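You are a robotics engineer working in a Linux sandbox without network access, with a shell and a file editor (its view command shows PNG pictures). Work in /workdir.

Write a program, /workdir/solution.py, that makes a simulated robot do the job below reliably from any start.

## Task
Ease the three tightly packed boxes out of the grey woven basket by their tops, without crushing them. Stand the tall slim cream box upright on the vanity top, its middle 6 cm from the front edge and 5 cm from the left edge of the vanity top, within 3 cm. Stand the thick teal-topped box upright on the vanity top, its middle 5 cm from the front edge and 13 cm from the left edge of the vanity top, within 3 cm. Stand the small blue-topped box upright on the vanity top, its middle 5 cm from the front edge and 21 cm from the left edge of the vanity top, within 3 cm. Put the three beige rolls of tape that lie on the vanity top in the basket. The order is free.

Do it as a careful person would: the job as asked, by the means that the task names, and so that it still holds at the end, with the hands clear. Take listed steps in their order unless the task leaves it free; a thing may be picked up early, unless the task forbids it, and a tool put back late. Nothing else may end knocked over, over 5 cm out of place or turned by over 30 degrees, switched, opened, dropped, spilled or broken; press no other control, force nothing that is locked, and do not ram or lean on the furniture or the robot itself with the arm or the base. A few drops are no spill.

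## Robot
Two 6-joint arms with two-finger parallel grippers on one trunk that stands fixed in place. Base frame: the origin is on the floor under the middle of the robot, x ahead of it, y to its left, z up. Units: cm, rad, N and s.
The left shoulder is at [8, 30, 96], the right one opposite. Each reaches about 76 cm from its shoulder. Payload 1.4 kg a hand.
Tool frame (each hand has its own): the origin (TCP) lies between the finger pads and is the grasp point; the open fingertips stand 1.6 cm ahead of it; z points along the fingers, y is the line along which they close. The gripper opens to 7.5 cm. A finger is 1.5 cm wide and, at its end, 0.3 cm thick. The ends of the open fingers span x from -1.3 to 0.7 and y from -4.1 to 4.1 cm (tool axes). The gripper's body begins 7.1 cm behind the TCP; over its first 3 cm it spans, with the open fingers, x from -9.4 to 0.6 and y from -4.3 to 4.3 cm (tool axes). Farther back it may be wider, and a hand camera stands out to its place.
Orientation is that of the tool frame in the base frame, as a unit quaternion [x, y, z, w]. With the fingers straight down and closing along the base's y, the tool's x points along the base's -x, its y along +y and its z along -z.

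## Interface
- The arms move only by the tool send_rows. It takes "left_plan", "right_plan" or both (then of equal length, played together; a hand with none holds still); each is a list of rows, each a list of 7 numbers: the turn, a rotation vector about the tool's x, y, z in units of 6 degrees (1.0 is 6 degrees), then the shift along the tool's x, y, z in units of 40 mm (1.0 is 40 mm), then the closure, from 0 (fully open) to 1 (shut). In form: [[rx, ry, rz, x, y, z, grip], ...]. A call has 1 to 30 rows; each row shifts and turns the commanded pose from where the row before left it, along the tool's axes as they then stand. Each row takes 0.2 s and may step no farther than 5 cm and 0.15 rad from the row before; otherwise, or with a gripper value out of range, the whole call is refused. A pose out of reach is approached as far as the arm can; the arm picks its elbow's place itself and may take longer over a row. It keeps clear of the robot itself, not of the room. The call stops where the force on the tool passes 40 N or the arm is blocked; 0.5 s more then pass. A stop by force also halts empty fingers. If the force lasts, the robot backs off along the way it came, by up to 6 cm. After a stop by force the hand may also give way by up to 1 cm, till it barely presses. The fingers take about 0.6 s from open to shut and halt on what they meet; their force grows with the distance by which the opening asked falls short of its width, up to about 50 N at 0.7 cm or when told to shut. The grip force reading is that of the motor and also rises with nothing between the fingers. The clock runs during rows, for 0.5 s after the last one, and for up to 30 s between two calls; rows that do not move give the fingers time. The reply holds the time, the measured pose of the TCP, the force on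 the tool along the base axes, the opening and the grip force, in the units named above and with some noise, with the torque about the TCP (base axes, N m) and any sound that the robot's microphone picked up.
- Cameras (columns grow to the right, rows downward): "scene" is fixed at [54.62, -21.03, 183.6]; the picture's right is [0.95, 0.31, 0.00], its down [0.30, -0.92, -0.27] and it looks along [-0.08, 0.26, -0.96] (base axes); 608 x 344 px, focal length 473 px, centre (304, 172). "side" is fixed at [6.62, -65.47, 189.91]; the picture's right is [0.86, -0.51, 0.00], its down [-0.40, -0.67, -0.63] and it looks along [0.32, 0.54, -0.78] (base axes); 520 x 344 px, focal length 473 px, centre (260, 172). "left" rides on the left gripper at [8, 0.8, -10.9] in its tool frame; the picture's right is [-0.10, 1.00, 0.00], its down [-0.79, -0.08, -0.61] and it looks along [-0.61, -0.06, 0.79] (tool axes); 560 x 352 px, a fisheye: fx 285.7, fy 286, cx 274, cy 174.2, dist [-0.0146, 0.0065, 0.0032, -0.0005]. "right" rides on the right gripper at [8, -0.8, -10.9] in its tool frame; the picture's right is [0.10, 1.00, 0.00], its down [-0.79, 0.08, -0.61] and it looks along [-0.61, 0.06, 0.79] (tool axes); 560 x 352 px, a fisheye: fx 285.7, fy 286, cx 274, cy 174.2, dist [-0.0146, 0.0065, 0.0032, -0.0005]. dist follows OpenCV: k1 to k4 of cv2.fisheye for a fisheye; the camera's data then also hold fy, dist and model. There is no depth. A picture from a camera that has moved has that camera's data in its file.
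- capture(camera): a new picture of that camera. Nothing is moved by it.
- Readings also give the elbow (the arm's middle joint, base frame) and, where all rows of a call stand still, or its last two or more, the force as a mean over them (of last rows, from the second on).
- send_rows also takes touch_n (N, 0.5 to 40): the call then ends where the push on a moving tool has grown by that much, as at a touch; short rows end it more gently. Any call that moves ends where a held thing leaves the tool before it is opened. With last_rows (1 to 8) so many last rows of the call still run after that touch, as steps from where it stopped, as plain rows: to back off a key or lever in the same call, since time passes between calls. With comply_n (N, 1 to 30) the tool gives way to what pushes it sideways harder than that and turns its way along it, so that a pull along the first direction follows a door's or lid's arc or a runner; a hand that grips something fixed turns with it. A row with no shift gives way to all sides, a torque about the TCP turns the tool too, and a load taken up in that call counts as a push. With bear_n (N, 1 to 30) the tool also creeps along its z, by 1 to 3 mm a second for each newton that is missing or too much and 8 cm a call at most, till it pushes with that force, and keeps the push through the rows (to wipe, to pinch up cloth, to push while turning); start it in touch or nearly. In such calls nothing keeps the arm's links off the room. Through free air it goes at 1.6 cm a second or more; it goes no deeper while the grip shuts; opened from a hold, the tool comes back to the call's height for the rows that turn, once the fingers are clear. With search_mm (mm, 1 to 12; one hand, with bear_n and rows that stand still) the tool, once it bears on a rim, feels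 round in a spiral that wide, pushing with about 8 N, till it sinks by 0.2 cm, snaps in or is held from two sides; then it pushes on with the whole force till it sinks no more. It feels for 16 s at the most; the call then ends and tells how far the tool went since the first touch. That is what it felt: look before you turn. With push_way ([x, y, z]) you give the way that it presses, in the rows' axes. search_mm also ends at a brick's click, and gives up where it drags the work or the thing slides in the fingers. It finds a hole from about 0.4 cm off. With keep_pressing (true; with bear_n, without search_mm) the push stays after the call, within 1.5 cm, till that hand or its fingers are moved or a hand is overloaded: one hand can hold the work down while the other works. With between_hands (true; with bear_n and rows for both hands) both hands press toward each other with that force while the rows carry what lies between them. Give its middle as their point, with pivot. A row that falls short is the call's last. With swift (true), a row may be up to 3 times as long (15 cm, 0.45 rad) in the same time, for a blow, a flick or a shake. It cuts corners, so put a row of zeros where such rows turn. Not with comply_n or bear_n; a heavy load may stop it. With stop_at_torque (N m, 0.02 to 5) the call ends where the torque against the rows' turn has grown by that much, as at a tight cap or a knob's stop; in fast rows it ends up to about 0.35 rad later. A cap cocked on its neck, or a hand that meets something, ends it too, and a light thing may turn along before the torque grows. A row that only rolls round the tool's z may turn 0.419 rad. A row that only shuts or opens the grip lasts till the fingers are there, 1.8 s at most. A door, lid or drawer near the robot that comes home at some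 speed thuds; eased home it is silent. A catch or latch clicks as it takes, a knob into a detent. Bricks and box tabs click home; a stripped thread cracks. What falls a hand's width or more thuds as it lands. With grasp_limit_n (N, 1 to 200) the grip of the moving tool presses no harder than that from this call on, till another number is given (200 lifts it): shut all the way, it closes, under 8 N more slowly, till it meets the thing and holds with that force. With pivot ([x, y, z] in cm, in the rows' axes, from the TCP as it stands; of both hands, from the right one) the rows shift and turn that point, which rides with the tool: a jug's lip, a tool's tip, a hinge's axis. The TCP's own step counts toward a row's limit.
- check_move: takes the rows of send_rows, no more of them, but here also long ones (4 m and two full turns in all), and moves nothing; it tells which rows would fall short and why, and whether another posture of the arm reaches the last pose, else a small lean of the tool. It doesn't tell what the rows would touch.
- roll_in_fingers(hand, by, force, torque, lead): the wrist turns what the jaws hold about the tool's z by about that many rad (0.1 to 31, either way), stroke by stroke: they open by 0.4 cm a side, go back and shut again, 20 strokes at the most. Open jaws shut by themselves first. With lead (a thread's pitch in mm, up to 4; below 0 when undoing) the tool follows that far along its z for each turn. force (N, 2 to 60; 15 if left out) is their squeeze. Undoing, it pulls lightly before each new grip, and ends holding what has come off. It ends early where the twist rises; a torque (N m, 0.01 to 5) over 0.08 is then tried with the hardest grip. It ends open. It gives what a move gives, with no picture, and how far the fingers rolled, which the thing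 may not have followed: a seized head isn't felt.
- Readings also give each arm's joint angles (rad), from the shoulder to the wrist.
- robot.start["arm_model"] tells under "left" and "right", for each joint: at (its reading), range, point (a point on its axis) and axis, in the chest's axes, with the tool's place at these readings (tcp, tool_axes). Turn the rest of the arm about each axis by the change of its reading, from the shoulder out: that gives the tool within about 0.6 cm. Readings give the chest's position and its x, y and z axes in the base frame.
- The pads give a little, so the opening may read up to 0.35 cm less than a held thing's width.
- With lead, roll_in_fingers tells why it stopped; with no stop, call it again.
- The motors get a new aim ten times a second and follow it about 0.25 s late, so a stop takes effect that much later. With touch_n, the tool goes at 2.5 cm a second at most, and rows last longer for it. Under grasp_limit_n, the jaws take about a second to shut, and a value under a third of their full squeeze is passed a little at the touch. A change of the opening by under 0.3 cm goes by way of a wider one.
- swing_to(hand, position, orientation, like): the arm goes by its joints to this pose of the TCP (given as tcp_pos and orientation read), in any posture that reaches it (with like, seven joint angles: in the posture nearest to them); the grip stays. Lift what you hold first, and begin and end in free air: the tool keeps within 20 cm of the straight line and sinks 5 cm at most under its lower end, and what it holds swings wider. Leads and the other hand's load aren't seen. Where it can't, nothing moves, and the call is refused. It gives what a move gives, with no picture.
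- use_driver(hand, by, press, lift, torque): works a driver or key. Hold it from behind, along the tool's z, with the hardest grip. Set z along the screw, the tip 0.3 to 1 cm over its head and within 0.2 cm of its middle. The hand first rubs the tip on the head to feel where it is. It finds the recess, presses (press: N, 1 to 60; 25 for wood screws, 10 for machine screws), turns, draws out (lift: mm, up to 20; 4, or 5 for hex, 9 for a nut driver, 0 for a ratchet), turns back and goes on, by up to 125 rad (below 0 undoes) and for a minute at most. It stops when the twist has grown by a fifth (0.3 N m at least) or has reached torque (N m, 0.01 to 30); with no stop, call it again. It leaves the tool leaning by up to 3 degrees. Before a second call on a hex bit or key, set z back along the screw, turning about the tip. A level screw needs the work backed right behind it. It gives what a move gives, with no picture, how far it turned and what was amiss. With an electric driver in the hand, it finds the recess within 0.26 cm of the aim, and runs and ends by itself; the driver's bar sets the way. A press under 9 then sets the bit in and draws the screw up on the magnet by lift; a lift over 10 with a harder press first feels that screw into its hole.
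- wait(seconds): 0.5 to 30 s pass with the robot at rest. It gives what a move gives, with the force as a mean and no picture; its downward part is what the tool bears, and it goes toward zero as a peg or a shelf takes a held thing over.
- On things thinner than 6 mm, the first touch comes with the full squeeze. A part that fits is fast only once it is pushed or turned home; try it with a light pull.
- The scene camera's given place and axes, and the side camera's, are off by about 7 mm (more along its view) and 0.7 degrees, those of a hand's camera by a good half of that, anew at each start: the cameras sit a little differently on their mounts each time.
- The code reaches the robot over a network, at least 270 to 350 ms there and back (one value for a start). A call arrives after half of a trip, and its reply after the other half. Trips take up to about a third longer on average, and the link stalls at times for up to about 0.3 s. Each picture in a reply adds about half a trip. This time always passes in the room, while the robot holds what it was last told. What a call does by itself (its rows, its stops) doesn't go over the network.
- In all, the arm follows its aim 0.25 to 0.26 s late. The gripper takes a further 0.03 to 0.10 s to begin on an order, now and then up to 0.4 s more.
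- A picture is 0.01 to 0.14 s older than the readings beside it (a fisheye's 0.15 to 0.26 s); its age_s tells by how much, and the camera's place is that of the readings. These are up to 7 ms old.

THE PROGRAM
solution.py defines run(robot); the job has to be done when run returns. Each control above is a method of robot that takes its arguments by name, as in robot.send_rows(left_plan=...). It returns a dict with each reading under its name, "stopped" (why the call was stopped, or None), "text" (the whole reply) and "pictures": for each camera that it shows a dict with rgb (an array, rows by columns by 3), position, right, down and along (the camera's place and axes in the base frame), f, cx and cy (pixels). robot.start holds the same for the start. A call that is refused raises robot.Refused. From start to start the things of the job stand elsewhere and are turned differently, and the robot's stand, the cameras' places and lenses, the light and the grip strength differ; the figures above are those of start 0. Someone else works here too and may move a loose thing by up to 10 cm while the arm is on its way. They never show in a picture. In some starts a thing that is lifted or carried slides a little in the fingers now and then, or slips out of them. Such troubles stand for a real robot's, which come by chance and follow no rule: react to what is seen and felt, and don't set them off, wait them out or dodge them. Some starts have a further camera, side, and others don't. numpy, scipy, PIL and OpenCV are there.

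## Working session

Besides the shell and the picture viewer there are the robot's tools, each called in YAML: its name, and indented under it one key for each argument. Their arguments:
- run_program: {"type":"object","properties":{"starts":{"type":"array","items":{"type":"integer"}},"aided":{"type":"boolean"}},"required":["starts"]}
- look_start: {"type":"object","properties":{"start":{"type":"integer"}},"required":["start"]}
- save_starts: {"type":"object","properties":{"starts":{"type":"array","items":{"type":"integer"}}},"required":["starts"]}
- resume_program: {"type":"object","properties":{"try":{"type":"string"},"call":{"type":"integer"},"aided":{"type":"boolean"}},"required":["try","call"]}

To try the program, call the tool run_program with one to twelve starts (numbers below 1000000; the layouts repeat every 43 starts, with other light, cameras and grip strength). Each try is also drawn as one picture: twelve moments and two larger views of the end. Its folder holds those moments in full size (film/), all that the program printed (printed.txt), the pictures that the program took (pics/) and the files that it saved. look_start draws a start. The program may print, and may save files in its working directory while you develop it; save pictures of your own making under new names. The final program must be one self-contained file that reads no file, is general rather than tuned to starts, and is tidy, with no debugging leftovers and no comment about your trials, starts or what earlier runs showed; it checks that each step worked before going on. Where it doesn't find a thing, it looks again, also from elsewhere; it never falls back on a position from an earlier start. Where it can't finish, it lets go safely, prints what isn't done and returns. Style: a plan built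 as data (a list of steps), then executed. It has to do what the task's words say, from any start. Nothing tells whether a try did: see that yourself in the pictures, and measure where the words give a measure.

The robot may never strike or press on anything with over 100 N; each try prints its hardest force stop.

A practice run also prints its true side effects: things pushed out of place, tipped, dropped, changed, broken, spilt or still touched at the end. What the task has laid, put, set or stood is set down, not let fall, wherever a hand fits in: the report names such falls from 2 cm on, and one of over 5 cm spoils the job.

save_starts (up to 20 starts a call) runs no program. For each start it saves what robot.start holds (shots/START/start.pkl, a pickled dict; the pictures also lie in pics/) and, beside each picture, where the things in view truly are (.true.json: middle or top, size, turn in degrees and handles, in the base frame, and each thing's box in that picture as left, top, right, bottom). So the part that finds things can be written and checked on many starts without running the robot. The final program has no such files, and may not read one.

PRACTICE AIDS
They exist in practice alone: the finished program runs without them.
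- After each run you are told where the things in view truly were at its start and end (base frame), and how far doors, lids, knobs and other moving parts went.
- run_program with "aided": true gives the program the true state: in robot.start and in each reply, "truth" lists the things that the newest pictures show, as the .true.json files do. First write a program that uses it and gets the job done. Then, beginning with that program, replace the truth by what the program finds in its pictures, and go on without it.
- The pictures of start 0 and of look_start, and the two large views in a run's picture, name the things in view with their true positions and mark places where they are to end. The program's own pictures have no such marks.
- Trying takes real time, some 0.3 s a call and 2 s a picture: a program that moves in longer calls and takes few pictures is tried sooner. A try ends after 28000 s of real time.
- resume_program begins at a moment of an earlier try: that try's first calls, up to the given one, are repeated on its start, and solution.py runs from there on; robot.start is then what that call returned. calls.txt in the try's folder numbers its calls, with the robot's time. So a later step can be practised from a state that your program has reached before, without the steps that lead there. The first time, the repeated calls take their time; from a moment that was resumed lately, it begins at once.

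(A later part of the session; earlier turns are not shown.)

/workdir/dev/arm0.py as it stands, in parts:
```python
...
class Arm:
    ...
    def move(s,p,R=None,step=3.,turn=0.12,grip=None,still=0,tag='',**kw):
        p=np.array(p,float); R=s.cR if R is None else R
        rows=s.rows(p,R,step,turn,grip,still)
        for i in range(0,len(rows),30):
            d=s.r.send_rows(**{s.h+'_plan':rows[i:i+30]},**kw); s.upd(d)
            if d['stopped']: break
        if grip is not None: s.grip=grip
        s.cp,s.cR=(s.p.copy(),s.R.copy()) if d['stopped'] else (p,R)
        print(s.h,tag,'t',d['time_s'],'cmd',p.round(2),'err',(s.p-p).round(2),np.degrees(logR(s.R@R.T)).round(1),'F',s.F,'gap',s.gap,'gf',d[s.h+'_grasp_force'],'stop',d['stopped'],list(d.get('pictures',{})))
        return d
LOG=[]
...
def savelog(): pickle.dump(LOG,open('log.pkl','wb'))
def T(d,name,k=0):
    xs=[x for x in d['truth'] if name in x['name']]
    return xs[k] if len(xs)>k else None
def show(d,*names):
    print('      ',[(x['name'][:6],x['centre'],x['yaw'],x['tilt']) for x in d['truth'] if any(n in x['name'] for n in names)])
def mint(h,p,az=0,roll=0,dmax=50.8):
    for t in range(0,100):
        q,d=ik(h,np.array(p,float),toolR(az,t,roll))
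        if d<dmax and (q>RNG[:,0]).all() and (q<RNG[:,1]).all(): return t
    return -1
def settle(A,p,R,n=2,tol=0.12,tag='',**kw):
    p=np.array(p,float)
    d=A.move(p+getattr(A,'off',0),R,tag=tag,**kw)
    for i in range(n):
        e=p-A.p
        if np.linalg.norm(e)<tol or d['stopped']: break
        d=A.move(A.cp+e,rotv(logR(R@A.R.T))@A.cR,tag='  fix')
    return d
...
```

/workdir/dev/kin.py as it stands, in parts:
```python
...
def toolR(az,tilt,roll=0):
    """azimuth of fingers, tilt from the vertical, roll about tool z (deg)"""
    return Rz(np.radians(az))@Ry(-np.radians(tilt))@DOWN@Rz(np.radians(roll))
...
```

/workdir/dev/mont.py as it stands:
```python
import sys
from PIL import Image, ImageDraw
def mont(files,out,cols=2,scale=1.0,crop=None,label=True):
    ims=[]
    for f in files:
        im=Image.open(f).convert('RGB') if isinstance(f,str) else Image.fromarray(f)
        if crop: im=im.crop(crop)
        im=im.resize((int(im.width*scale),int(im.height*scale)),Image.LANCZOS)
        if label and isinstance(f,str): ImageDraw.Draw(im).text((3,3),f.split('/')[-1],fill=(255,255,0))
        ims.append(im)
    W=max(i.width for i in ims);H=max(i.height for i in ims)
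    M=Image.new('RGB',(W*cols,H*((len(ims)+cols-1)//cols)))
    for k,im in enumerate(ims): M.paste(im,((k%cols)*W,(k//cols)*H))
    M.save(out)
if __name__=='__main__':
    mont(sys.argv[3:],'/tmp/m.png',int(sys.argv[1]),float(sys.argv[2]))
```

```bash
cd /workdir; cut -c1-230 runs/006_start2/printed.txt | head -62
```

```text
left  t 2.1 cmd [ 30.  17. 104.] err [-0.08  0.05 -0.42] [ 0.1  0.7 -0.1] F [ 2.7 -2.6  1.5] gap 7.49 gf 0.1 stop None []
scent tilt 70
left  t 5.9 cmd [ 52.4   6.2 106.3] err [-0.44 -0.02 -0.25] [-0.1  0.7 -0.3] F [-4.2  3.4 -1.8] gap 7.49 gf 0.1 stop None []
left pre t 7.3 cmd [ 59.4   6.2 106.3] err [-0.35 -0.02  0.33] [-0.4 -0.5  0.2] F [-8.5  4.5 -3.7] gap 7.49 gf 0.1 stop None []
left   fix t 8.4 cmd [ 59.75   6.22 105.97] err [-0.31 -0.08  0.18] [-0.4 -0.5  0.1] F [-5.6  3.2 -2.4] gap 7.49 gf 0.0 stop None []
left   fix t 9.5 cmd [ 59.71   6.28 106.12] err [-0.24 -0.08  0.12] [-0.5 -0.6  0.1] F [-3.8  2.1 -1.6] gap 7.49 gf 0.0 stop None []
left  t 11.4 cmd [ 65.4   6.2 105.3] err [-0.41 -0.01  0.46] [-0.5 -0.5  0.2] F [-10.7   6.6  -5. ] gap 7.49 gf 0.0 stop None []
left at t 13.0 cmd [ 66.4   6.2 102.3] err [-0.29 -0.13  0.92] [-0.5 -0.4  0.1] F [ 0.6 -0.1  2.3] gap 7.49 gf 0.2 stop None []
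left   fix t 14.1 cmd [ 66.69   6.33 101.38] err [-0.21 -0.16  0.88] [-0.6 -0.6  0. ] F [ 0.5 -0.6  2.6] gap 7.49 gf 0.2 stop None []
       [('scent ', [67.2, 6.2, 94.5], 0.0, 0), ('cotton', [67.2, 10.6, 92.8], 0.0, 0), ('gauze ', [67.2, 3.3, 90.3], 0.0, 0), ('woven ', [67.2, 7.5, 89.4], -90.0, 0)]
left shut t 19.3 cmd [ 66.69   6.33 101.38] err [-0.15 -0.09  0.66] [-0.3 -0.6 -0.2] F [-1.3 -0.5  1.5] gap 2.94 gf 10.7 stop None []
       [('scent ', [67.2, 6.2, 94.5], -1.0, 1), ('cotton', [67.2, 10.6, 92.8], 0.0, 0), ('gauze ', [67.2, 3.3, 90.3], 0.0, 0), ('woven ', [67.2, 7.5, 89.4], -90.0, 0)]
left lift t 21.7 cmd [ 66.69   6.33 104.38] err [-0.35 -0.03 -0.43] [ 0.1  0.6 -0.2] F [-7.1  3.6 -3.6] gap 2.94 gf 11.2 stop None []
       [('scent ', [66.9, 6.3, 96.4], -1.0, 2), ('cotton', [67.2, 10.7, 92.8], -1.0, 0), ('gauze ', [67.2, 3.3, 90.3], 0.0, 0), ('woven ', [67.2, 7.5, 89.4], -90.0, 0)]
left lift t 24.4 cmd [ 65.69   6.33 111.88] err [-0.03  0.18 -0.38] [ 0.   0.6 -0.4] F [-11.5   6.3  -6.4] gap 2.94 gf 11.3 stop None []
       [('scent ', [66.3, 6.6, 104.0], -2.0, 1), ('cotton', [67.1, 10.9, 92.8], -2.0, 0), ('gauze ', [66.9, 3.5, 90.3], -1.0, 0), ('woven ', [67.0, 7.7, 89.4], -91.0, 0)]
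left over t 28.1 cmd [ 66.36  19.41 111.88] err [-0.19 -1.9  -1.36] [-1.8  1.7 -2.2] F [ 9.8 -4.9  5.1] gap 2.94 gf 11.0 stop None []
left low t 30.4 cmd [ 66.36  19.41 103.1 ] err [ 1.33 -1.63  6.28] [ -4.1 -10.9  -1.9] F [ 9.5 -4.2  6.3] gap 2.94 gf 11.4 stop None []
left   fix t 32.4 cmd [65.03 21.04 96.82] err [ 3.18 -3.22 12.69] [ -8.6 -22.1  -3.2] F [ 0.8 -0.3  0.2] gap 2.94 gf 12.1 stop stopped in row 3 (left hand): the arm was blocked; the commanded pose is now the measured one []
       [('scent ', [67.6, 17.2, 102.3], -2.0, 9), ('cotton', [67.4, 21.0, 92.9], -1.0, 3), ('gauze ', [67.2, 13.7, 90.3], -1.0, 0), ('woven ', [67.3, 17.8, 89.4], -91.0, 0)]
left touch t 34.9 cmd [ 68.21  17.82 106.51] err [-0.02 -0.12  2.89] [-0.1 -0.  -0.1] F [-1.5  0.3 -0.7] gap 2.94 gf 11.5 stop stopped in row 3 (left hand): the force on the tool changed by as much as was asked; the commanded pose
       [('scent ', [67.7, 17.2, 102.3], -2.0, 9), ('cotton', [67.4, 21.0, 92.9], -1.0, 3), ('gauze ', [67.2, 13.7, 90.3], -1.0, 0), ('woven ', [67.3, 17.8, 89.4], -91.0, 0)]
left open t 36.5 cmd [ 68.19  17.7  109.4 ] err [-0.02  0.04 -0.09] [ 0.1  0.2 -0.1] F [-3.   0.8 -1.6] gap 4.54 gf 0.0 stop None []
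       [('scent ', [70.6, 16.2, 97.8], -1.0, 67), ('cotton', [67.4, 20.8, 92.8], -2.0, 0), ('gauze ', [67.3, 13.5, 90.3], -2.0, 0), ('woven ', [67.4, 17.8, 89.4], -91.0, 0)]
left  t 38.6 cmd [ 66.19  17.7  114.4 ] err [ 0.29  0.24 -1.18] [ 0.4  1.5 -0. ] F [ 0.2  1.6 -2.5] gap 4.54 gf 0.0 stop None []
left  t 40.0 cmd [ 64.19  17.7  112.  ] err [ 0.3   0.19 -0.68] [ 0.4  1.3 -0.2] F [10.7 -2.1  4.2] gap 7.49 gf 0.0 stop None []
cotton tilt 54
left  t 42.5 cmd [ 64.49  20.8  112.  ] err [-0.2  -0.57  0.66] [-0.4 -3.6 -0.3] F [-0.5 -0.7  0. ] gap 7.49 gf 0.1 stop None []
left pre t 44.2 cmd [ 59.6  20.8 102.2] err [ 2.44 -1.16  5.21] [ -2.5 -13.   -1.4] F [ 7.5 -2.6  9.5] gap 7.49 gf 0.2 stop None []
left   fix t 46.0 cmd [57.16 21.96 96.99] err [ 5.19 -2.62 10.9 ] [ -4.4 -24.8  -3.4] F [ 0.4  1.1 -0.1] gap 7.49 gf 0.0 stop stopped in row 2 (left hand): the arm was blocked (hand on something outside); the commanded pose is now
left  t 48.0 cmd [ 65.6  20.8 101.2] err [-0.18 -1.53  5.25] [-1.1 -6.5 -1.4] F [-12.4  -0.9   3.8] gap 7.46 gf 0.1 stop None []
left at t 49.7 cmd [66.6 20.8 98.2] err [ 0.45 -1.59  8.37] [ -1.2 -10.8  -1.2] F [-3.5 -3.6 13.4] gap 7.46 gf 0.1 stop None []
left   fix t 51.7 cmd [66.15 22.39 89.83] err [ 3.86 -4.9  11.72] [ -3.8 -20.9  -5.9] F [-6.9  1.5 -0.7] gap 7.49 gf 0.1 stop stopped in row 3 (left hand): the arm was blocked (hand on something outside); the commanded pose is now
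       [('scent ', [70.6, 16.2, 97.8], -1.0, 67), ('cotton', [67.4, 20.8, 92.8], -2.0, 0), ('gauze ', [67.3, 13.5, 90.3], -2.0, 0), ('woven ', [67.4, 17.8, 89.4], -91.0, 0)]
left shut t 56.7 cmd [ 70.01  17.49 101.55] err [-0.1  -0.06  0.07] [-0.1  0.3 -0.1] F [ 2.4 -1.2  0.5] gap 3.17 gf 7.3 stop None []
       [('scent ', [70.6, 16.9, 97.9], -12.0, 67), ('cotton', [67.5, 21.2, 92.9], -1.0, 2), ('gauze ', [67.3, 13.5, 90.3], -1.0, 0), ('woven ', [67.4, 17.9, 89.4], -90.0, 0)]
left lift t 59.6 cmd [ 70.01  17.49 104.55] err [-0.81 -0.34 -1.28] [ 0.   3.2 -0.1] F [-8.6  2.1 -3.8] gap 3.01 gf 6.9 stop None []
       [('scent ', [70.0, 16.7, 99.6], -12.0, 64), ('cotton', [67.3, 20.9, 92.9], -4.0, 3), ('gauze ', [67.2, 13.4, 90.3], -2.0, 0), ('woven ', [67.3, 17.8, 89.4], -91.0, 0)]
left lift t 61.9 cmd [ 69.01  17.49 112.05] err [-0.32 -0.14 -2.93] [-0.   2.8  0.1] F [-4.8  0.7 -1. ] gap 2.98 gf 5.6 stop None []
       [('scent ', [69.7, 16.9, 105.5], -10.0, 64), ('cotton', [67.3, 20.9, 92.9], -4.0, 3), ('gauze ', [67.2, 13.4, 90.3], -2.0, 0), ('woven ', [67.3, 17.8, 89.4], -91.0, 0)]
left over t 65.4 cmd [ 58.39  15.45 112.05] err [-0.11  0.28 -3.65] [1.4 4.1 0.6] F [ 1.3  0.6 -1.1] gap 2.94 gf 9.3 stop None []
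left low t 66.7 cmd [ 58.39  15.45 110.12] err [-0.39  0.24 -2.64] [0.6 3.  0.6] F [-8.8  4.2 -6.1] gap 2.94 gf 9.9 stop None []
left   fix t 67.7 cmd [ 58.78  15.21 112.76] err [-0.21  0.28 -2.81] [0.5 3.1 0.8] F [-6.1  3.4 -5.7] gap 2.94 gf 9.2 stop None []
left   fix t 68.8 cmd [ 58.6   15.17 112.93] err [-0.11  0.34 -2.92] [0.5 3.2 0.9] F [-4.8  2.7 -4.7] gap 2.94 gf 9.5 stop None []
       [('scent ', [58.9, 15.6, 106.2], 0.0, 71), ('cotton', [67.1, 20.5, 92.8], -5.0, 0), ('gauze ', [67.2, 13.4, 90.3], -2.0, 0), ('woven ', [67.3, 17.8, 89.4], -91.0, 0)]
left touch t 71.2 cmd [ 58.6   15.17 109.93] err [-0.15  0.31 -0.86] [0.7 3.9 0.9] F [ 3.2 -2.   1.2] gap 2.94 gf 9.6 stop stopped in row 2 (left hand): the force on the tool changed by as much as was asked; the commanded pose now
       [('scent ', [58.8, 15.6, 105.2], 1.0, 72), ('cotton', [67.1, 20.5, 92.8], -5.0, 0), ('gauze ', [67.2, 13.4, 90.3], -2.0, 0), ('woven ', [67.3, 17.8, 89.4], -91.0, 0)]
left open t 73.3 cmd [ 58.45  15.48 109.07] err [-0.15  0.13 -0.19] [0.3 0.7 0. ] F [-4.   1.4 -2.4] gap 6.94 gf 0.1 stop None []
       [('scent ', [19.0, 31.9, 2.7], -135.0, 91), ('cotton', [67.1, 20.5, 92.8], -5.0, 0), ('gauze ', [67.2, 13.4, 90.3], -1.0, 0), ('woven ', [67.3, 17.8, 89.4], -91.0, 0)]
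left  t 75.4 cmd [ 56.45  15.48 114.07] err [0.06 0.04 1.03] [-0.2 -2.1 -0.2] F [-9.2  4.6 -8.8] gap 6.94 gf 0.1 stop None []
left  t 77.0 cmd [ 54.45  15.48 112.  ] err [ 0.09 -0.13  0.45] [ 0.3 -1.  -0.5] F [ 5.1 -1.7  3.5] gap 7.49 gf 0.0 stop None []
gauze tilt 54
left  t 78.6 cmd [ 54.54  13.4  112.  ] err [-0.28 -0.08  1.06] [ 0.1 -1.5 -0.6] F [0.9 0.6 1.4] gap 7.49 gf 0.1 stop None []
left pre t 80.4 cmd [59.4 13.4 99.5] err [ 0.32 -0.52  1.71] [-0.4 -2.5  0. ] F [ 5.6 -3.1  3.3] gap 7.49 gf 0.0 stop None []
left   fix t 81.5 cmd [59.08 13.92 97.79] err [ 0.57 -0.42  1.76] [-0.5 -2.7 -0. ] F [-6.1  2.6 -2.2] gap 7.49 gf 0.0 stop None []
left   fix t 82.6 cmd [58.83 13.82 97.74] err [ 0.5  -0.34  1.17] [-0.3 -2.2 -0.2] F [ 1.  -1.2  1.8] gap 7.49 gf 0.2 stop None []
left  t 84.5 cmd [65.4 13.4 98.5] err [ 0.32 -0.31  1.61] [-0.5 -2.2 -0.1] F [-12.    3.8  -3.4] gap 7.49 gf 0.0 stop None []
left at t 86.2 cmd [66.4 13.4 95.5] err [ 0.55 -0.69  2.91] [-0.8 -3.4 -0.5] F [ 2.6 -2.4  3.7] gap 7.49 gf 0.0 stop None []
left   fix t 87.5 cmd [65.85 14.09 92.59] err [ 1.34 -1.53  5.38] [-1.9 -7.3 -1.2] F [ 1.5 -3.2  6.4] gap 7.49 gf 0.0 stop None []
left   fix t 88.6 cmd [65.06 14.93 90.12] err [ 1.55 -1.91  4.06] [-1.8 -6.5 -1.8] F [-1.1 -0.9  2.4] gap 7.49 gf 0.0 stop None []
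       [('scent ', [19.5, 32.3, 1.5], -138.0, 90), ('cotton', [68.6, 21.3, 92.8], 0.0, 0), ('gauze ', [67.9, 13.5, 90.3], -1.0, 0), ('woven ', [68.1, 17.9, 89.4], -90.0, 0)]
left shut t 95.4 cmd [65.06 14.93 90.12] err [ 0.86 -1.78  2.22] [-2.1 -3.3 -2.3] F [-4.8 -0.4  0.2] gap 2.82 gf 9.0 stop None []
```

View /workdir/runs/006_start2/film.png

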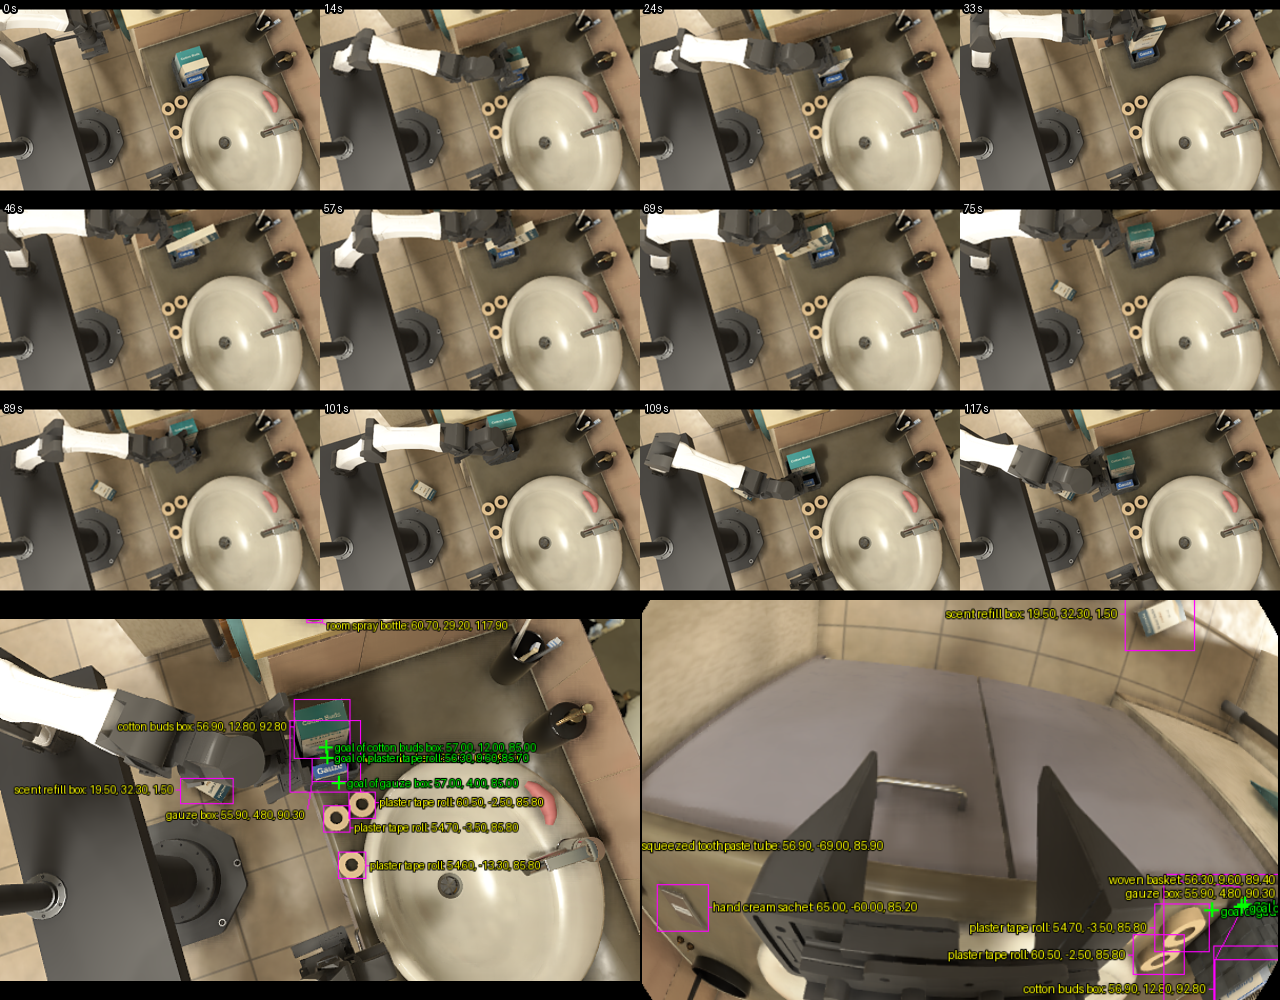

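```bash
cd /workdir/runs/006_start2; python3 - <<'E'
import pickle,sys
sys.path.insert(0,'/workdir/dev')
from mont import mont
log=pickle.load(open('log.pkl','rb'))
ims=[l['pic']['rgb'][::-1,::-1].copy() for l in log if l['cam']=='left' and l['tag'] in('far','scent_pre','scent_at','scent_up')]
mont(ims,'/tmp/m.png',2,1.5)
E
cd /workdir/dev; cat > cam.py <<'E'
import cv2
class Cam:
    def __init__(s,pic):
        s.rgb=np.asarray(pic['rgb']); s.c=np.array(pic['position'],float)
        u,_,vt=np.linalg.svd(np.array([pic['right'],pic['down'],pic['along']],float).T); s.R=u@vt
        s.f=np.array([pic['f'],pic.get('fy',pic['f'])]); s.pp=np.array([pic['cx'],pic['cy']]); s.k=pic.get('dist')
    def proj(s,P):
        v=(np.asarray(P,float)-s.c)@s.R
        if s.k is None: return s.pp+s.f*v[...,:2]/v[...,2:]
        r=np.hypot(v[...,0],v[...,1])+1e-9; th=np.arctan2(r,v[...,2]); k=s.k; t2=th*th
        td=th*(1+t2*(k[0]+t2*(k[1]+t2*(k[2]+t2*k[3]))))
        return s.pp+s.f*v[...,:2]*(td/r)[...,None]
    def rays(s,uv):
        m=(np.asarray(uv,float)-s.pp)/s.f
        if s.k is None:
            v=np.concatenate([m,np.ones_like(m[...,:1])],-1); v/=np.linalg.norm(v,axis=-1,keepdims=True)
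        else:
            td=np.linalg.norm(m,axis=-1)+1e-9; th=td.copy(); k=s.k
            for _ in range(5):
                t2=th*th; th=td/(1+t2*(k[0]+t2*(k[1]+t2*(k[2]+t2*k[3]))))
            v=np.concatenate([m*(np.sin(th)/td)[...,None],np.cos(th)[...,None]],-1)
        return v@s.R.T
    def hit(s,uv,z,ax=2):
        r=s.rays(uv); return s.c+r*((z-s.c[ax])/r[...,ax])[...,None]
E
cat > data.py <<'E'
import pickle,json,sys
exec(open('/workdir/dev/kin.py').read()); exec(open('/workdir/dev/cam.py').read())
from mont import mont
np.set_printoptions(precision=2,suppress=True,linewidth=170)
def shot(s):
    d=pickle.load(open(f'/workdir/shots/{s}/start.pkl','rb'))
    t=json.load(open(f'/workdir/shots/{s}/pics/000_scene.true.json'))['things']
    v=[x for x in t if 'vanity' in x['name']][0]['top']
    return d,t,v[0]-14,v[1]+11.5
E
python3 - <<'E'
from data import *
ims=[]
for s in (8,14,20,29):
    d,t,F,L=shot(s); c=Cam(d['pictures']['scene'])
    k=10
    X,Y=np.meshgrid(np.arange(F+42,F-8,-1/k),np.arange(L+12,L-58,-1/k),indexing='ij')
    uv=c.proj(np.stack([X,Y,X*0+85],-1)).astype(np.float32)
    im=cv2.remap(c.rgb,uv[...,0],uv[...,1],cv2.INTER_CUBIC); im=(255*(im/255.)**0.7).astype(np.uint8)
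    for x in range(0,42,10):
        for y in range(-50,11,10): cv2.drawMarker(im,(int((12-y)*k),int((42-x)*k)),(0,255,0),cv2.MARKER_CROSS,6)
    for x in t:
        if 'roll' in x['name']:
            p=c.hit(c.proj(np.array(x['centre'])+[0,0,.8]),85); cv2.drawMarker(im,(int((L+12-p[1])*k),int((F+42-p[0])*k)),(255,0,0),cv2.MARKER_CROSS,8)
    ims.append(im); print(c.c-[F,L,0])
mont(ims,'/tmp/m2.png',2,1.1)
E
```

```text
[ -4.72 -26.43 186.09]
[  3.4  -42.54 184.95]
[ 11.73 -33.84 186.19]
[ 13.46 -21.34 185.49]
```

View /tmp/m.png

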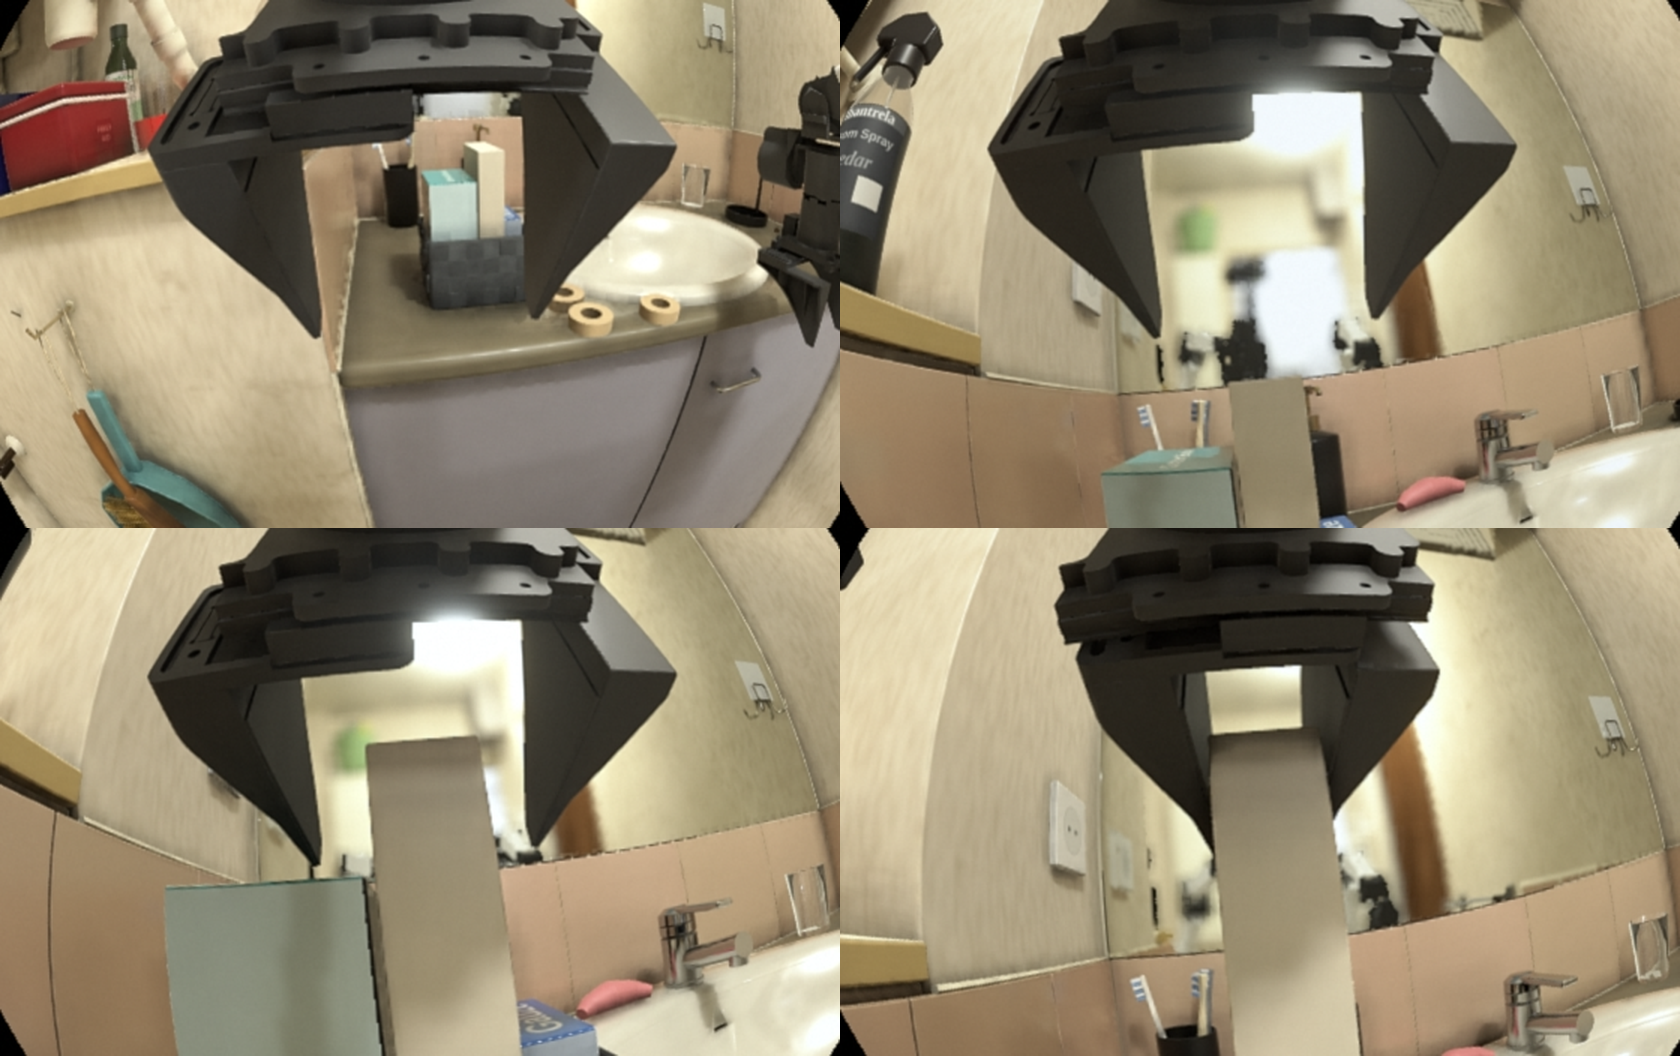

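View /tmp/m2.png

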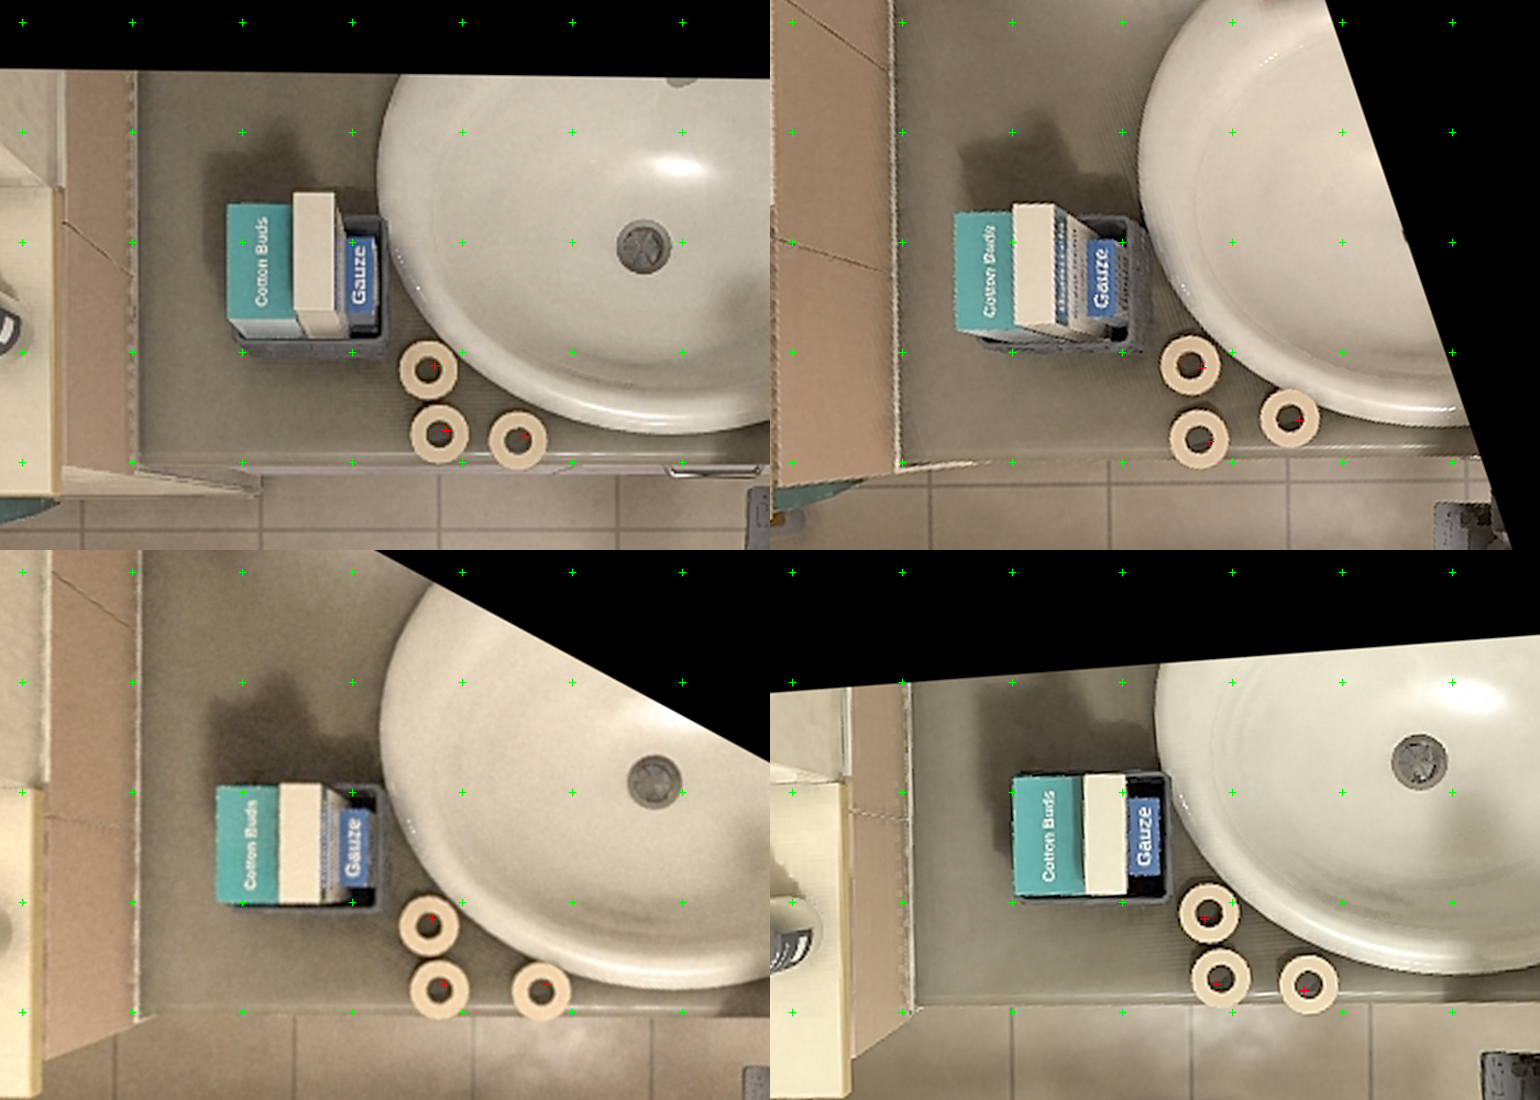

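```bash
cd /workdir/dev && python3 - <<'E'
s=open('arm0.py').read()
s=s.replace("""        print(s.h,tag,'t',d['time_s']""","""        if tag and not tag.startswith(' ') or d['stopped']: print(s.h[0],tag,'t',d['time_s']""").replace(""",'stop',d['stopped'],list(d.get('pictures',{})))""",""",(d['stopped'] or '')[:60])""")
s=s.replace("""print('      ',[(x['name'][:6],x['centre'],x['yaw'],x['tilt']) for x in d['truth'] if any(n in x['name'] for n in names)])""","""print('      ',' | '.join(f"{x['name'][:3]} {x['centre']} {x['yaw']:.0f} {x['tilt']}" for x in d['truth'] if any(n in x['name'] for n in names)))""")
open('arm0.py','w').write(s)
E
cat > ex4.py <<'E'
def run(robot):
    np.set_printoptions(suppress=True)
    A=Arm(robot,'left',LOG); S=robot.start
    v=T(S,'vanity')['top']; F=v[0]-14; L=v[1]+11.5
    A.move([F-22,L-14,104],toolR(0,30)); shot(robot,A,'far')
    d=S
    for name,drop,goal,lim in (('scent',1.3,(F+6,L-5.5),200),('cotton',2.0,(F+4.5,L-11.5),20),('gauze',-0.5,(F+4.5,L-21),10)):
        b=T(d,name); c=np.array(b['centre']); top=b['foot_top_z'][1]
        g=np.array([c[0]-0.5,c[1],top-drop]); t=max(mint('left',g),mint('left',g+[-1,0,9.5]))
        R=toolR(0,t); print(name,'tilt',t)
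        if name!='scent': A.move(np.array([A.p[0],g[1],112]),R)
        else: A.move(g+[-14,0,4],R)
        if name=='gauze':
            A.move([F-6,L-24,112],R);A.move([F-6,g[1]-2,100],R); A.move(g+[-7,-2,3],R,grip=0.35)
        settle(A,g+[-7,0,3],R,n=1); shot(robot,A,name+'_pre')
        A.move(g+[-1,0,3],R)
        settle(A,g,R,tag='at',step=1); d=shot(robot,A,name+'_at')
        d=A.move(A.cp,grip=1,still=2,grasp_limit_n=lim,tag='shut'); show(d,name,'basket')
        p0=A.p.copy()
        d=A.move(p0+[-1,0,10.3],step=1,tag='lift'); d=shot(robot,A,name+'_up'); show(d,name,'basket')
        b=T(d,name); off=A.p-np.array(b['centre']); h=b['size'][2]
        p=np.array([*goal,85+h/2])+off
        A.move([p[0]-1,A.cp[1],A.cp[2]],step=1.5)
        A.move([p[0]-1,A.cp[1],p[2]+4],step=1.5)
        A.move([p[0]-1,p[1],A.cp[2]],step=1.5,tag='over')
        d=settle(A,p+[0,0,1.0],R,step=1.5,tag='low');  d=shot(robot,A,name+'_low'); show(d,name,'basket')
        for k in range(3):
            d=A.move(A.cp+[0,0,-0.7],step=0.3,tag='down'); show(d,name)
        w=b['size'][1]
        d=A.move(A.p+[0,0,0],grip=max(0,1-(w+1.5)/7.5),still=2,tag='open'); show(d,name)
        A.move(A.cp+[-2,0,5],step=1); A.move([A.cp[0]-2,A.cp[1],112],grip=0)
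    d=shot(robot,A,'end',['scene']); show(d,'box','basket')
    B=Arm(robot,'right',LOG); A.move([F-18,L-10,112]); A.move([25,30,105],toolR(0,30))
    savelog()
E
cat kin.py arm0.py ex4.py > ../solution.py
```

```text
(no output)
```

run_program:
  starts: [2]
  aided: true

```text
start 2: the program ran to its end; ended at 124 s after 82 calls; force stops 0; side effects: scent refill broken; picture: runs/007_start2/film.png
truly, at the start (base frame, cm): scent refill box middle [67.2, 6.2, 94.5], turned 0.0 degrees; vanity top left end top [66.0, 13.5, 85.0], turned -90.0 degrees; cotton buds box middle [67.2, 10.6, 92.8], turned 0.0 degrees; gauze box middle [67.2, 3.3, 90.3], turned 0.0 degrees; plaster tape roll middle [60.5, -2.5, 85.8], turned -90.0 degrees; woven basket middle [67.2, 7.5, 89.4], turned -90.0 degrees; plaster tape roll middle [54.7, -3.5, 85.8], turned -90.0 degrees; plaster tape roll middle [54.6, -13.3, 85.8], turned -3.0 degrees; hand brush middle [45.2, 53.2, 74.8], turned -90.0 degrees; dustpan middle [48.2, 53.2, 73.6], turned -90.0 degrees; candle glass middle [59.8, 40.8, 111.7], turned -90.0 degrees; hand cream sachet middle [65.0, -60.0, 85.2], turned -90.0 degrees; first aid tin middle [56.2, 51.8, 111.1], turned -90.0 degrees; room spray bottle middle [60.4, 28.3, 117.9], turned -160.0 degrees; squeezed toothpaste tube middle [56.9, -69.0, 85.9], turned -90.0 degrees; first aid tin lid middle [56.2, 51.8, 115.5], turned to -0.0 degrees (shut 0.0, open 100.0)
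truly, at the end (base frame, cm): scent refill box middle [59.4, 19.1, 94.1], turned -2.0 degrees; vanity top left end top [66.0, 13.5, 85.0], turned -90.0 degrees; cotton buds box middle [56.9, 13.0, 92.4], turned -2.0 degrees; gauze box middle [56.8, 3.4, 89.9], turned -1.0 degrees; plaster tape roll middle [60.5, -2.5, 85.8], turned -90.0 degrees; woven basket middle [66.6, 7.9, 89.4], turned -94.0 degrees; plaster tape roll middle [54.7, -3.5, 85.8], turned -90.0 degrees; plaster tape roll middle [54.6, -13.3, 85.8], turned -3.0 degrees; candle glass middle [59.8, 40.8, 111.7], turned -90.0 degrees; room spray bottle middle [60.4, 28.3, 117.9], turned -160.0 degrees; first aid tin middle [56.2, 51.8, 111.1], turned -90.0 degrees; spray trigger middle [59.5, 30.8, 123.8], turned to -0.0 degrees (shut 0.0, open 22.0); hand cream sachet middle [65.0, -60.0, 85.2], turned -90.0 degrees; first aid tin lid middle [56.2, 51.8, 115.5], turned to -0.0 degrees (shut 0.0, open 100.0); squeezed toothpaste tube middle [56.9, -69.0, 85.9], turned -90.0 degrees
truly, parts that move: first aid tin lid turns from 0 (shut) to 100 (open) degrees: -0 at the start, -0 to -0 on the way, -0 at the end; spray trigger turns from 0 (shut) to 22 (open) degrees: -0 at the start, -0 to -0 on the way, -0 at the end; soap dispenser pump slides from 0 (shut) to 14 (open) mm: -0 at the start, -0 to -0 on the way, -0 at the end; heater stop valve turns from 0 (shut) to 90 (open) degrees: 90 at the start, 90 to 90 on the way, 90 at the end
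4.2  1.6 -3.6] gap 5.28 gf 17.0 
       cot [65.6, 11.3, 102.3] -2 2 | wov [66.0, 8.0, 89.4] -92 0
l over t 62.3 cmd [ 55.1   13.25 101.64] err [-0.39  0.07 -1.46] [1.1 2.6 0.1] F [ 5.2 -3.5  0.5] gap 5.28 gf 17.0 
l low t 63.8 cmd [56.1  13.25 98.64] err [-0.57 -0.02 -0.22] [0.6 1.3 0.2] F [ 0.9 -1.9  2.6] gap 5.28 gf 16.4 
       cot [56.4, 13.2, 93.4] -2 1 | wov [66.1, 8.0, 89.4] -92 0
l down t 68.0 cmd [56.74 13.26 98.29] err [-0.56 -0.06 -0.27] [ 0.4  1.7 -0.3] F [-0.2 -1.2  0.8] gap 5.28 gf 17.1 
       cot [56.6, 13.1, 92.9] -2 0
l down t 69.5 cmd [56.74 13.26 97.59] err [-0.53 -0.09 -0.11] [ 0.4  1.2 -0.2] F [-1.3 -0.4  1.9] gap 5.28 gf 16.3 
       cot [56.6, 13.1, 92.4] -2 0
l down t 70.9 cmd [56.74 13.26 96.89] err [-0.31 -0.15  0.55] [ 0.   0.3 -0.3] F [-0.8 -0.5  2.3] gap 5.28 gf 16.0 
       cot [56.9, 13.0, 92.4] -2 0
l open t 72.4 cmd [56.43 13.11 97.44] err [-0.03 -0.15  0.04] [-0.1  0.1 -0.3] F [ 1.6  0.  -0.1] gap 6.88 gf 0.2 
       cot [56.9, 13.0, 92.4] -2 0
gauze tilt 64
l at t 90.5 cmd [65.8  3.7 95.7] err [-0.06 -0.2   0.98] [-0.7 -0.5  0.2] F [-5.6  1.9  1.1] gap 4.86 gf 0.0 
l shut t 95.2 cmd [65.86  3.9  94.72] err [-0.03 -0.12  0.74] [-0.3 -0.5 -0. ] F [-0.7 -0.2  1.5] gap 2.34 gf 8.8 
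       gau [66.3, 3.7, 90.3] -2 0 | wov [66.6, 7.9, 89.4] -94 0
l lift t 98.5 cmd [ 64.83   3.78 105.76] err [-0.05  0.21  0.59] [-0.3 -0.5 -0.4] F [-9.   4.7 -3.1] gap 2.34 gf 8.5 
       gau [65.4, 4.2, 101.2] -2 0 | wov [66.6, 7.9, 89.4] -94 0
l over t 104.2 cmd [54.88  3.79 99.05] err [-0.09  0.09  0.32] [ 0.   0.  -0.5] F [ 1.5 -0.3  1. ] gap 2.34 gf 9.1 
l low t 105.7 cmd [55.88  3.79 96.05] err [-0.22 -0.15  0.51] [ 0.1  0.1 -0.4] F [ 0.1 -1.1 -0.1] gap 2.34 gf 8.8 
       gau [56.4, 3.6, 90.9] -2 0 | wov [66.6, 7.9, 89.4] -94 0
l down t 109.9 cmd [56.15  3.96 94.72] err [-0.28 -0.25  0.55] [ 0.1  0.1 -0.4] F [-2.9  1.7  1.9] gap 2.34 gf 8.6 
       gau [56.3, 3.6, 90.2] -2 0
l down t 111.3 cmd [56.15  3.96 94.02] err [-0.13 -0.33  1.  ] [-0.2 -0.6 -0.3] F [-0.1 -0.8  2. ] gap 2.34 gf 9.2 
       gau [56.5, 3.5, 89.9] -2 1
l down t 112.8 cmd [56.15  3.96 93.32] err [ 0.14 -0.41  1.62] [-0.9 -1.6 -0.3] F [-0.8 -0.4  3. ] gap 2.34 gf 9.3 
       gau [56.7, 3.4, 89.9] -1 0
l open t 114.3 cmd [56.29  3.55 94.94] err [-0.16 -0.02  0.22] [ 0.1  0.1 -0.4] F [-4.   1.7 -0.1] gap 3.94 gf 0.1 
       gau [56.8, 3.4, 89.9] -1 0
       sce [59.4, 19.1, 94.1] -2 0 | cot [56.9, 13.0, 92.4] -2 0 | gau [56.8, 3.4, 89.9] -1 0 | wov [66.6, 7.9, 89.4] -94 0
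```

```bash
cd /workdir/dev && cat > ex5.py <<'E'
def run(robot):
    np.set_printoptions(suppress=True)
    A=Arm(robot,'right',LOG)
    F,L=52,25
    A.move([40,-25,102],toolR(15,30))
    d=shot(robot,A,'s',['scene'])
    bk=np.array(T(d,'basket')['centre'])
    for c,az,t,zr in (([54.6,-13.3,85.8],15,30,95.0),([54.7,-3.5,85.8],20,30,91.5)):
        c=np.array(c); R=toolR(az,t); g=c+[0,0,1.0]-0.5*np.array([np.cos(np.radians(az)),np.sin(np.radians(az)),0])
        A.move(g+[-3,-1,9],R,grip=0.05); settle(A,g+[-1,0,3],R,n=1); shot(robot,A,'roll_pre')
        settle(A,g,R,step=1,tag='at'); d=A.move(A.cp,grip=1,still=2,grasp_limit_n=15,tag='shut'); shot(robot,A,'roll_at')
        d=A.move(A.p+[0,0,14],step=2,tag='up'); show(d,'roll')
        az2=38; p=np.array([bk[0],bk[1]-0.5,zr]); t2=max(mint('right',p,az2,dmax=51.2),mint('right',p+[-2,-2,6],az2,dmax=51.2)); R2=toolR(az2,t2); print('t2',t2)
        A.move(p+[-8,-8,10],R2); A.move(p+[-2,-2,6],R2); shot(robot,A,'roll_over')
        d=settle(A,p,R2,step=1,tag='in'); show(d,'roll','basket','gauze'); shot(robot,A,'roll_in',['right','side'])
        d=A.move(A.cp,grip=0.18,still=3,tag='open'); show(d,'roll','basket'); print(d['text'].split('chest axes')[1][50:])
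        A.move(p+[-3,-3,7],R2); A.move([50,-12,105],toolR(20,40))
    savelog()
E
cat kin.py arm0.py ex5.py > ../solution.py
```

```text
(no output)
```

resume_program:
  try: "007_start2"
  call: 82
  aided: true

```text
start 2: the program ran to its end; ended at 186 s after 43 calls; force stops 0; side effects: remedy tipped; scent refill broken; felt basket was pushed out of place; picture: runs/008_start2/film.png
truly, at the start (base frame, cm): scent refill box middle [67.2, 6.2, 94.5], turned 0.0 degrees; vanity top left end top [66.0, 13.5, 85.0], turned -90.0 degrees; cotton buds box middle [67.2, 10.6, 92.8], turned 0.0 degrees; gauze box middle [67.2, 3.3, 90.3], turned 0.0 degrees; plaster tape roll middle [60.5, -2.5, 85.8], turned -90.0 degrees; woven basket middle [67.2, 7.5, 89.4], turned -90.0 degrees; plaster tape roll middle [54.7, -3.5, 85.8], turned -90.0 degrees; plaster tape roll middle [54.6, -13.3, 85.8], turned -3.0 degrees; hand brush middle [45.2, 53.2, 74.8], turned -90.0 degrees; dustpan middle [48.2, 53.2, 73.6], turned -90.0 degrees; candle glass middle [59.8, 40.8, 111.7], turned -90.0 degrees; hand cream sachet middle [65.0, -60.0, 85.2], turned -90.0 degrees; first aid tin middle [56.2, 51.8, 111.1], turned -90.0 degrees; room spray bottle middle [60.4, 28.3, 117.9], turned -160.0 degrees; squeezed toothpaste tube middle [56.9, -69.0, 85.9], turned -90.0 degrees; first aid tin lid middle [56.2, 51.8, 115.5], turned to -0.0 degrees (shut 0.0, open 100.0)
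truly, at the end (base frame, cm): scent refill box middle [59.4, 19.1, 94.1], turned -2.0 degrees; vanity top left end top [66.0, 13.5, 85.0], turned -90.0 degrees; cotton buds box middle [56.8, 13.0, 92.4], turned -2.0 degrees; gauze box middle [55.8, 5.1, 86.2], turned -2.0 degrees; plaster tape roll middle [60.5, -2.5, 85.8], turned -91.0 degrees; woven basket middle [75.8, 16.8, 89.4], turned -80.0 degrees; plaster tape roll middle [67.4, 7.1, 85.8], turned -74.0 degrees; plaster tape roll middle [77.8, 19.8, 86.2], turned -15.0 degrees; candle glass middle [59.8, 40.8, 111.7], turned -90.0 degrees; room spray bottle middle [60.4, 28.3, 117.9], turned -160.0 degrees; first aid tin middle [56.2, 51.8, 111.1], turned -90.0 degrees; spray trigger middle [59.5, 30.8, 123.8], turned to -0.0 degrees (shut 0.0, open 22.0); first aid tin lid middle [56.2, 51.8, 115.5], turned to -0.0 degrees (shut 0.0, open 100.0)
truly, parts that move: first aid tin lid turns from 0 (shut) to 100 (open) degrees: -0 at the start, -0 to -0 on the way, -0 at the end; soap dispenser pump slides from 0 (shut) to 14 (open) mm: -0 at the start, -0 to -0 on the way, -0 at the end; basin tap lever turns from 0 (shut) to 25 (open) degrees: -0 at the start, -0 to -0 on the way, -0 at the end; basin tap heat collar turns from 45 (shut) to -45 (open) degrees: 0 at the start, 0 to 0 on the way, 0 at the end; left vanity door turns from 0 (shut) to 88 (open) degrees: 0 at the start, 0 to 0 on the way, 0 at the end; spray trigger turns from 0 (shut) to 22 (open) degrees: -0 at the start, -0 to -0 on the way, -0 at the end
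r at t 132.6 cmd [ 54.12 -13.43  86.8 ] err [-0.59 -0.09  0.78] [-0.2  0.8 -0.1] F [-6.3 -2.3  2.6] gap 7.1 gf 0.1 
r shut t 138.2 cmd [ 55.24 -13.2   85.45] err [-0.94  0.12  1.77] [0.4 1.1 0.4] F [-6.6 -1.7  7. ] gap 4.77 gf 14.3 
r up t 141.2 cmd [ 54.3  -13.08 101.22] err [-0.06  0.01  0.55] [ 0.5 -0.6  0.2] F [-2.8 -2.1 -2. ] gap 4.77 gf 14.4 
       pla [60.5, -2.5, 85.8] -90 0 | pla [54.7, -3.5, 85.8] -90 0 | pla [55.0, -13.5, 100.2] -4 2
t2 65
r in t 148.1 cmd [66.6  7.4 95. ] err [ 0.17 -0.22  0.36] [ 0.2 -0.6  0.2] F [-13.1  -7.   -1.9] gap 4.77 gf 14.4 
       gau [56.8, 3.4, 89.9] -1 0 | pla [60.5, -2.5, 85.8] -90 0 | wov [66.6, 7.9, 89.4] -94 0 | pla [54.7, -3.5, 85.8] -90 0 | pla [67.7, 7.1, 92.9] 14 33
r open t 152.0 cmd [66.43  7.62 94.64] err [ 0.12 -0.24  0.58] [ 0.3 -0.4  0.2] F [-8.9 -5.1 -1.7] gap 6.18 gf 0.0 
       pla [60.5, -2.5, 85.8] -90 0 | wov [66.6, 8.0, 89.4] -93 0 | pla [54.7, -3.5, 85.8] -90 0 | pla [68.5, 11.0, 86.2] -41 180
0]]
r at t 162.4 cmd [54.23 -3.67 86.8 ] err [-0.12  0.11  0.68] [ 0.1 -0.1 -0.4] F [-5.8 -3.2  2.2] gap 7.07 gf 0.0 
r shut t 167.6 cmd [54.41 -3.91 85.46] err [0.07 0.59 1.86] [ 1.7 -1.   0.4] F [-5.3 -1.9  4. ] gap 4.8 gf 15.4 
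r up t 170.3 cmd [ 54.48  -3.32 101.32] err [ 0.    0.05 -3.05] [ 0.8 -0.7  0.2] F [-3.6 -2.5 -1.5] gap 4.8 gf 15.4 
       pla [60.5, -2.5, 85.8] -90 0 | pla [53.3, -5.0, 93.7] -91 5 | pla [68.5, 11.0, 86.2] -41 180
t2 63
r in t 176.9 cmd [66.6  7.4 91.5] err [ 0.51  0.26 -0.47] [ 2.1 -3.8  0.1] F [-8.9 -5.2  4. ] gap 4.8 gf 15.5 
       gau [55.8, 5.1, 86.2] -2 90 | pla [60.5, -2.5, 85.8] -91 0 | wov [75.8, 16.8, 89.4] -80 0 | pla [66.8, 6.6, 87.2] -71 28 | pla [77.8, 19.8, 86.2] -15 180
r open t 182.1 cmd [66.04  7.07 92.28] err [-0.18 -0.11 -3.37] [-0.2 -0.3  0.1] F [2.7 2.3 0.9] gap 6.18 gf 0.0 
       pla [60.5, -2.5, 85.8] -91 0 | wov [75.8, 16.8, 89.4] -80 0 | pla [67.4, 7.1, 85.8] -74 0 | pla [77.8, 19.8, 86.2] -15 180
0]]
```

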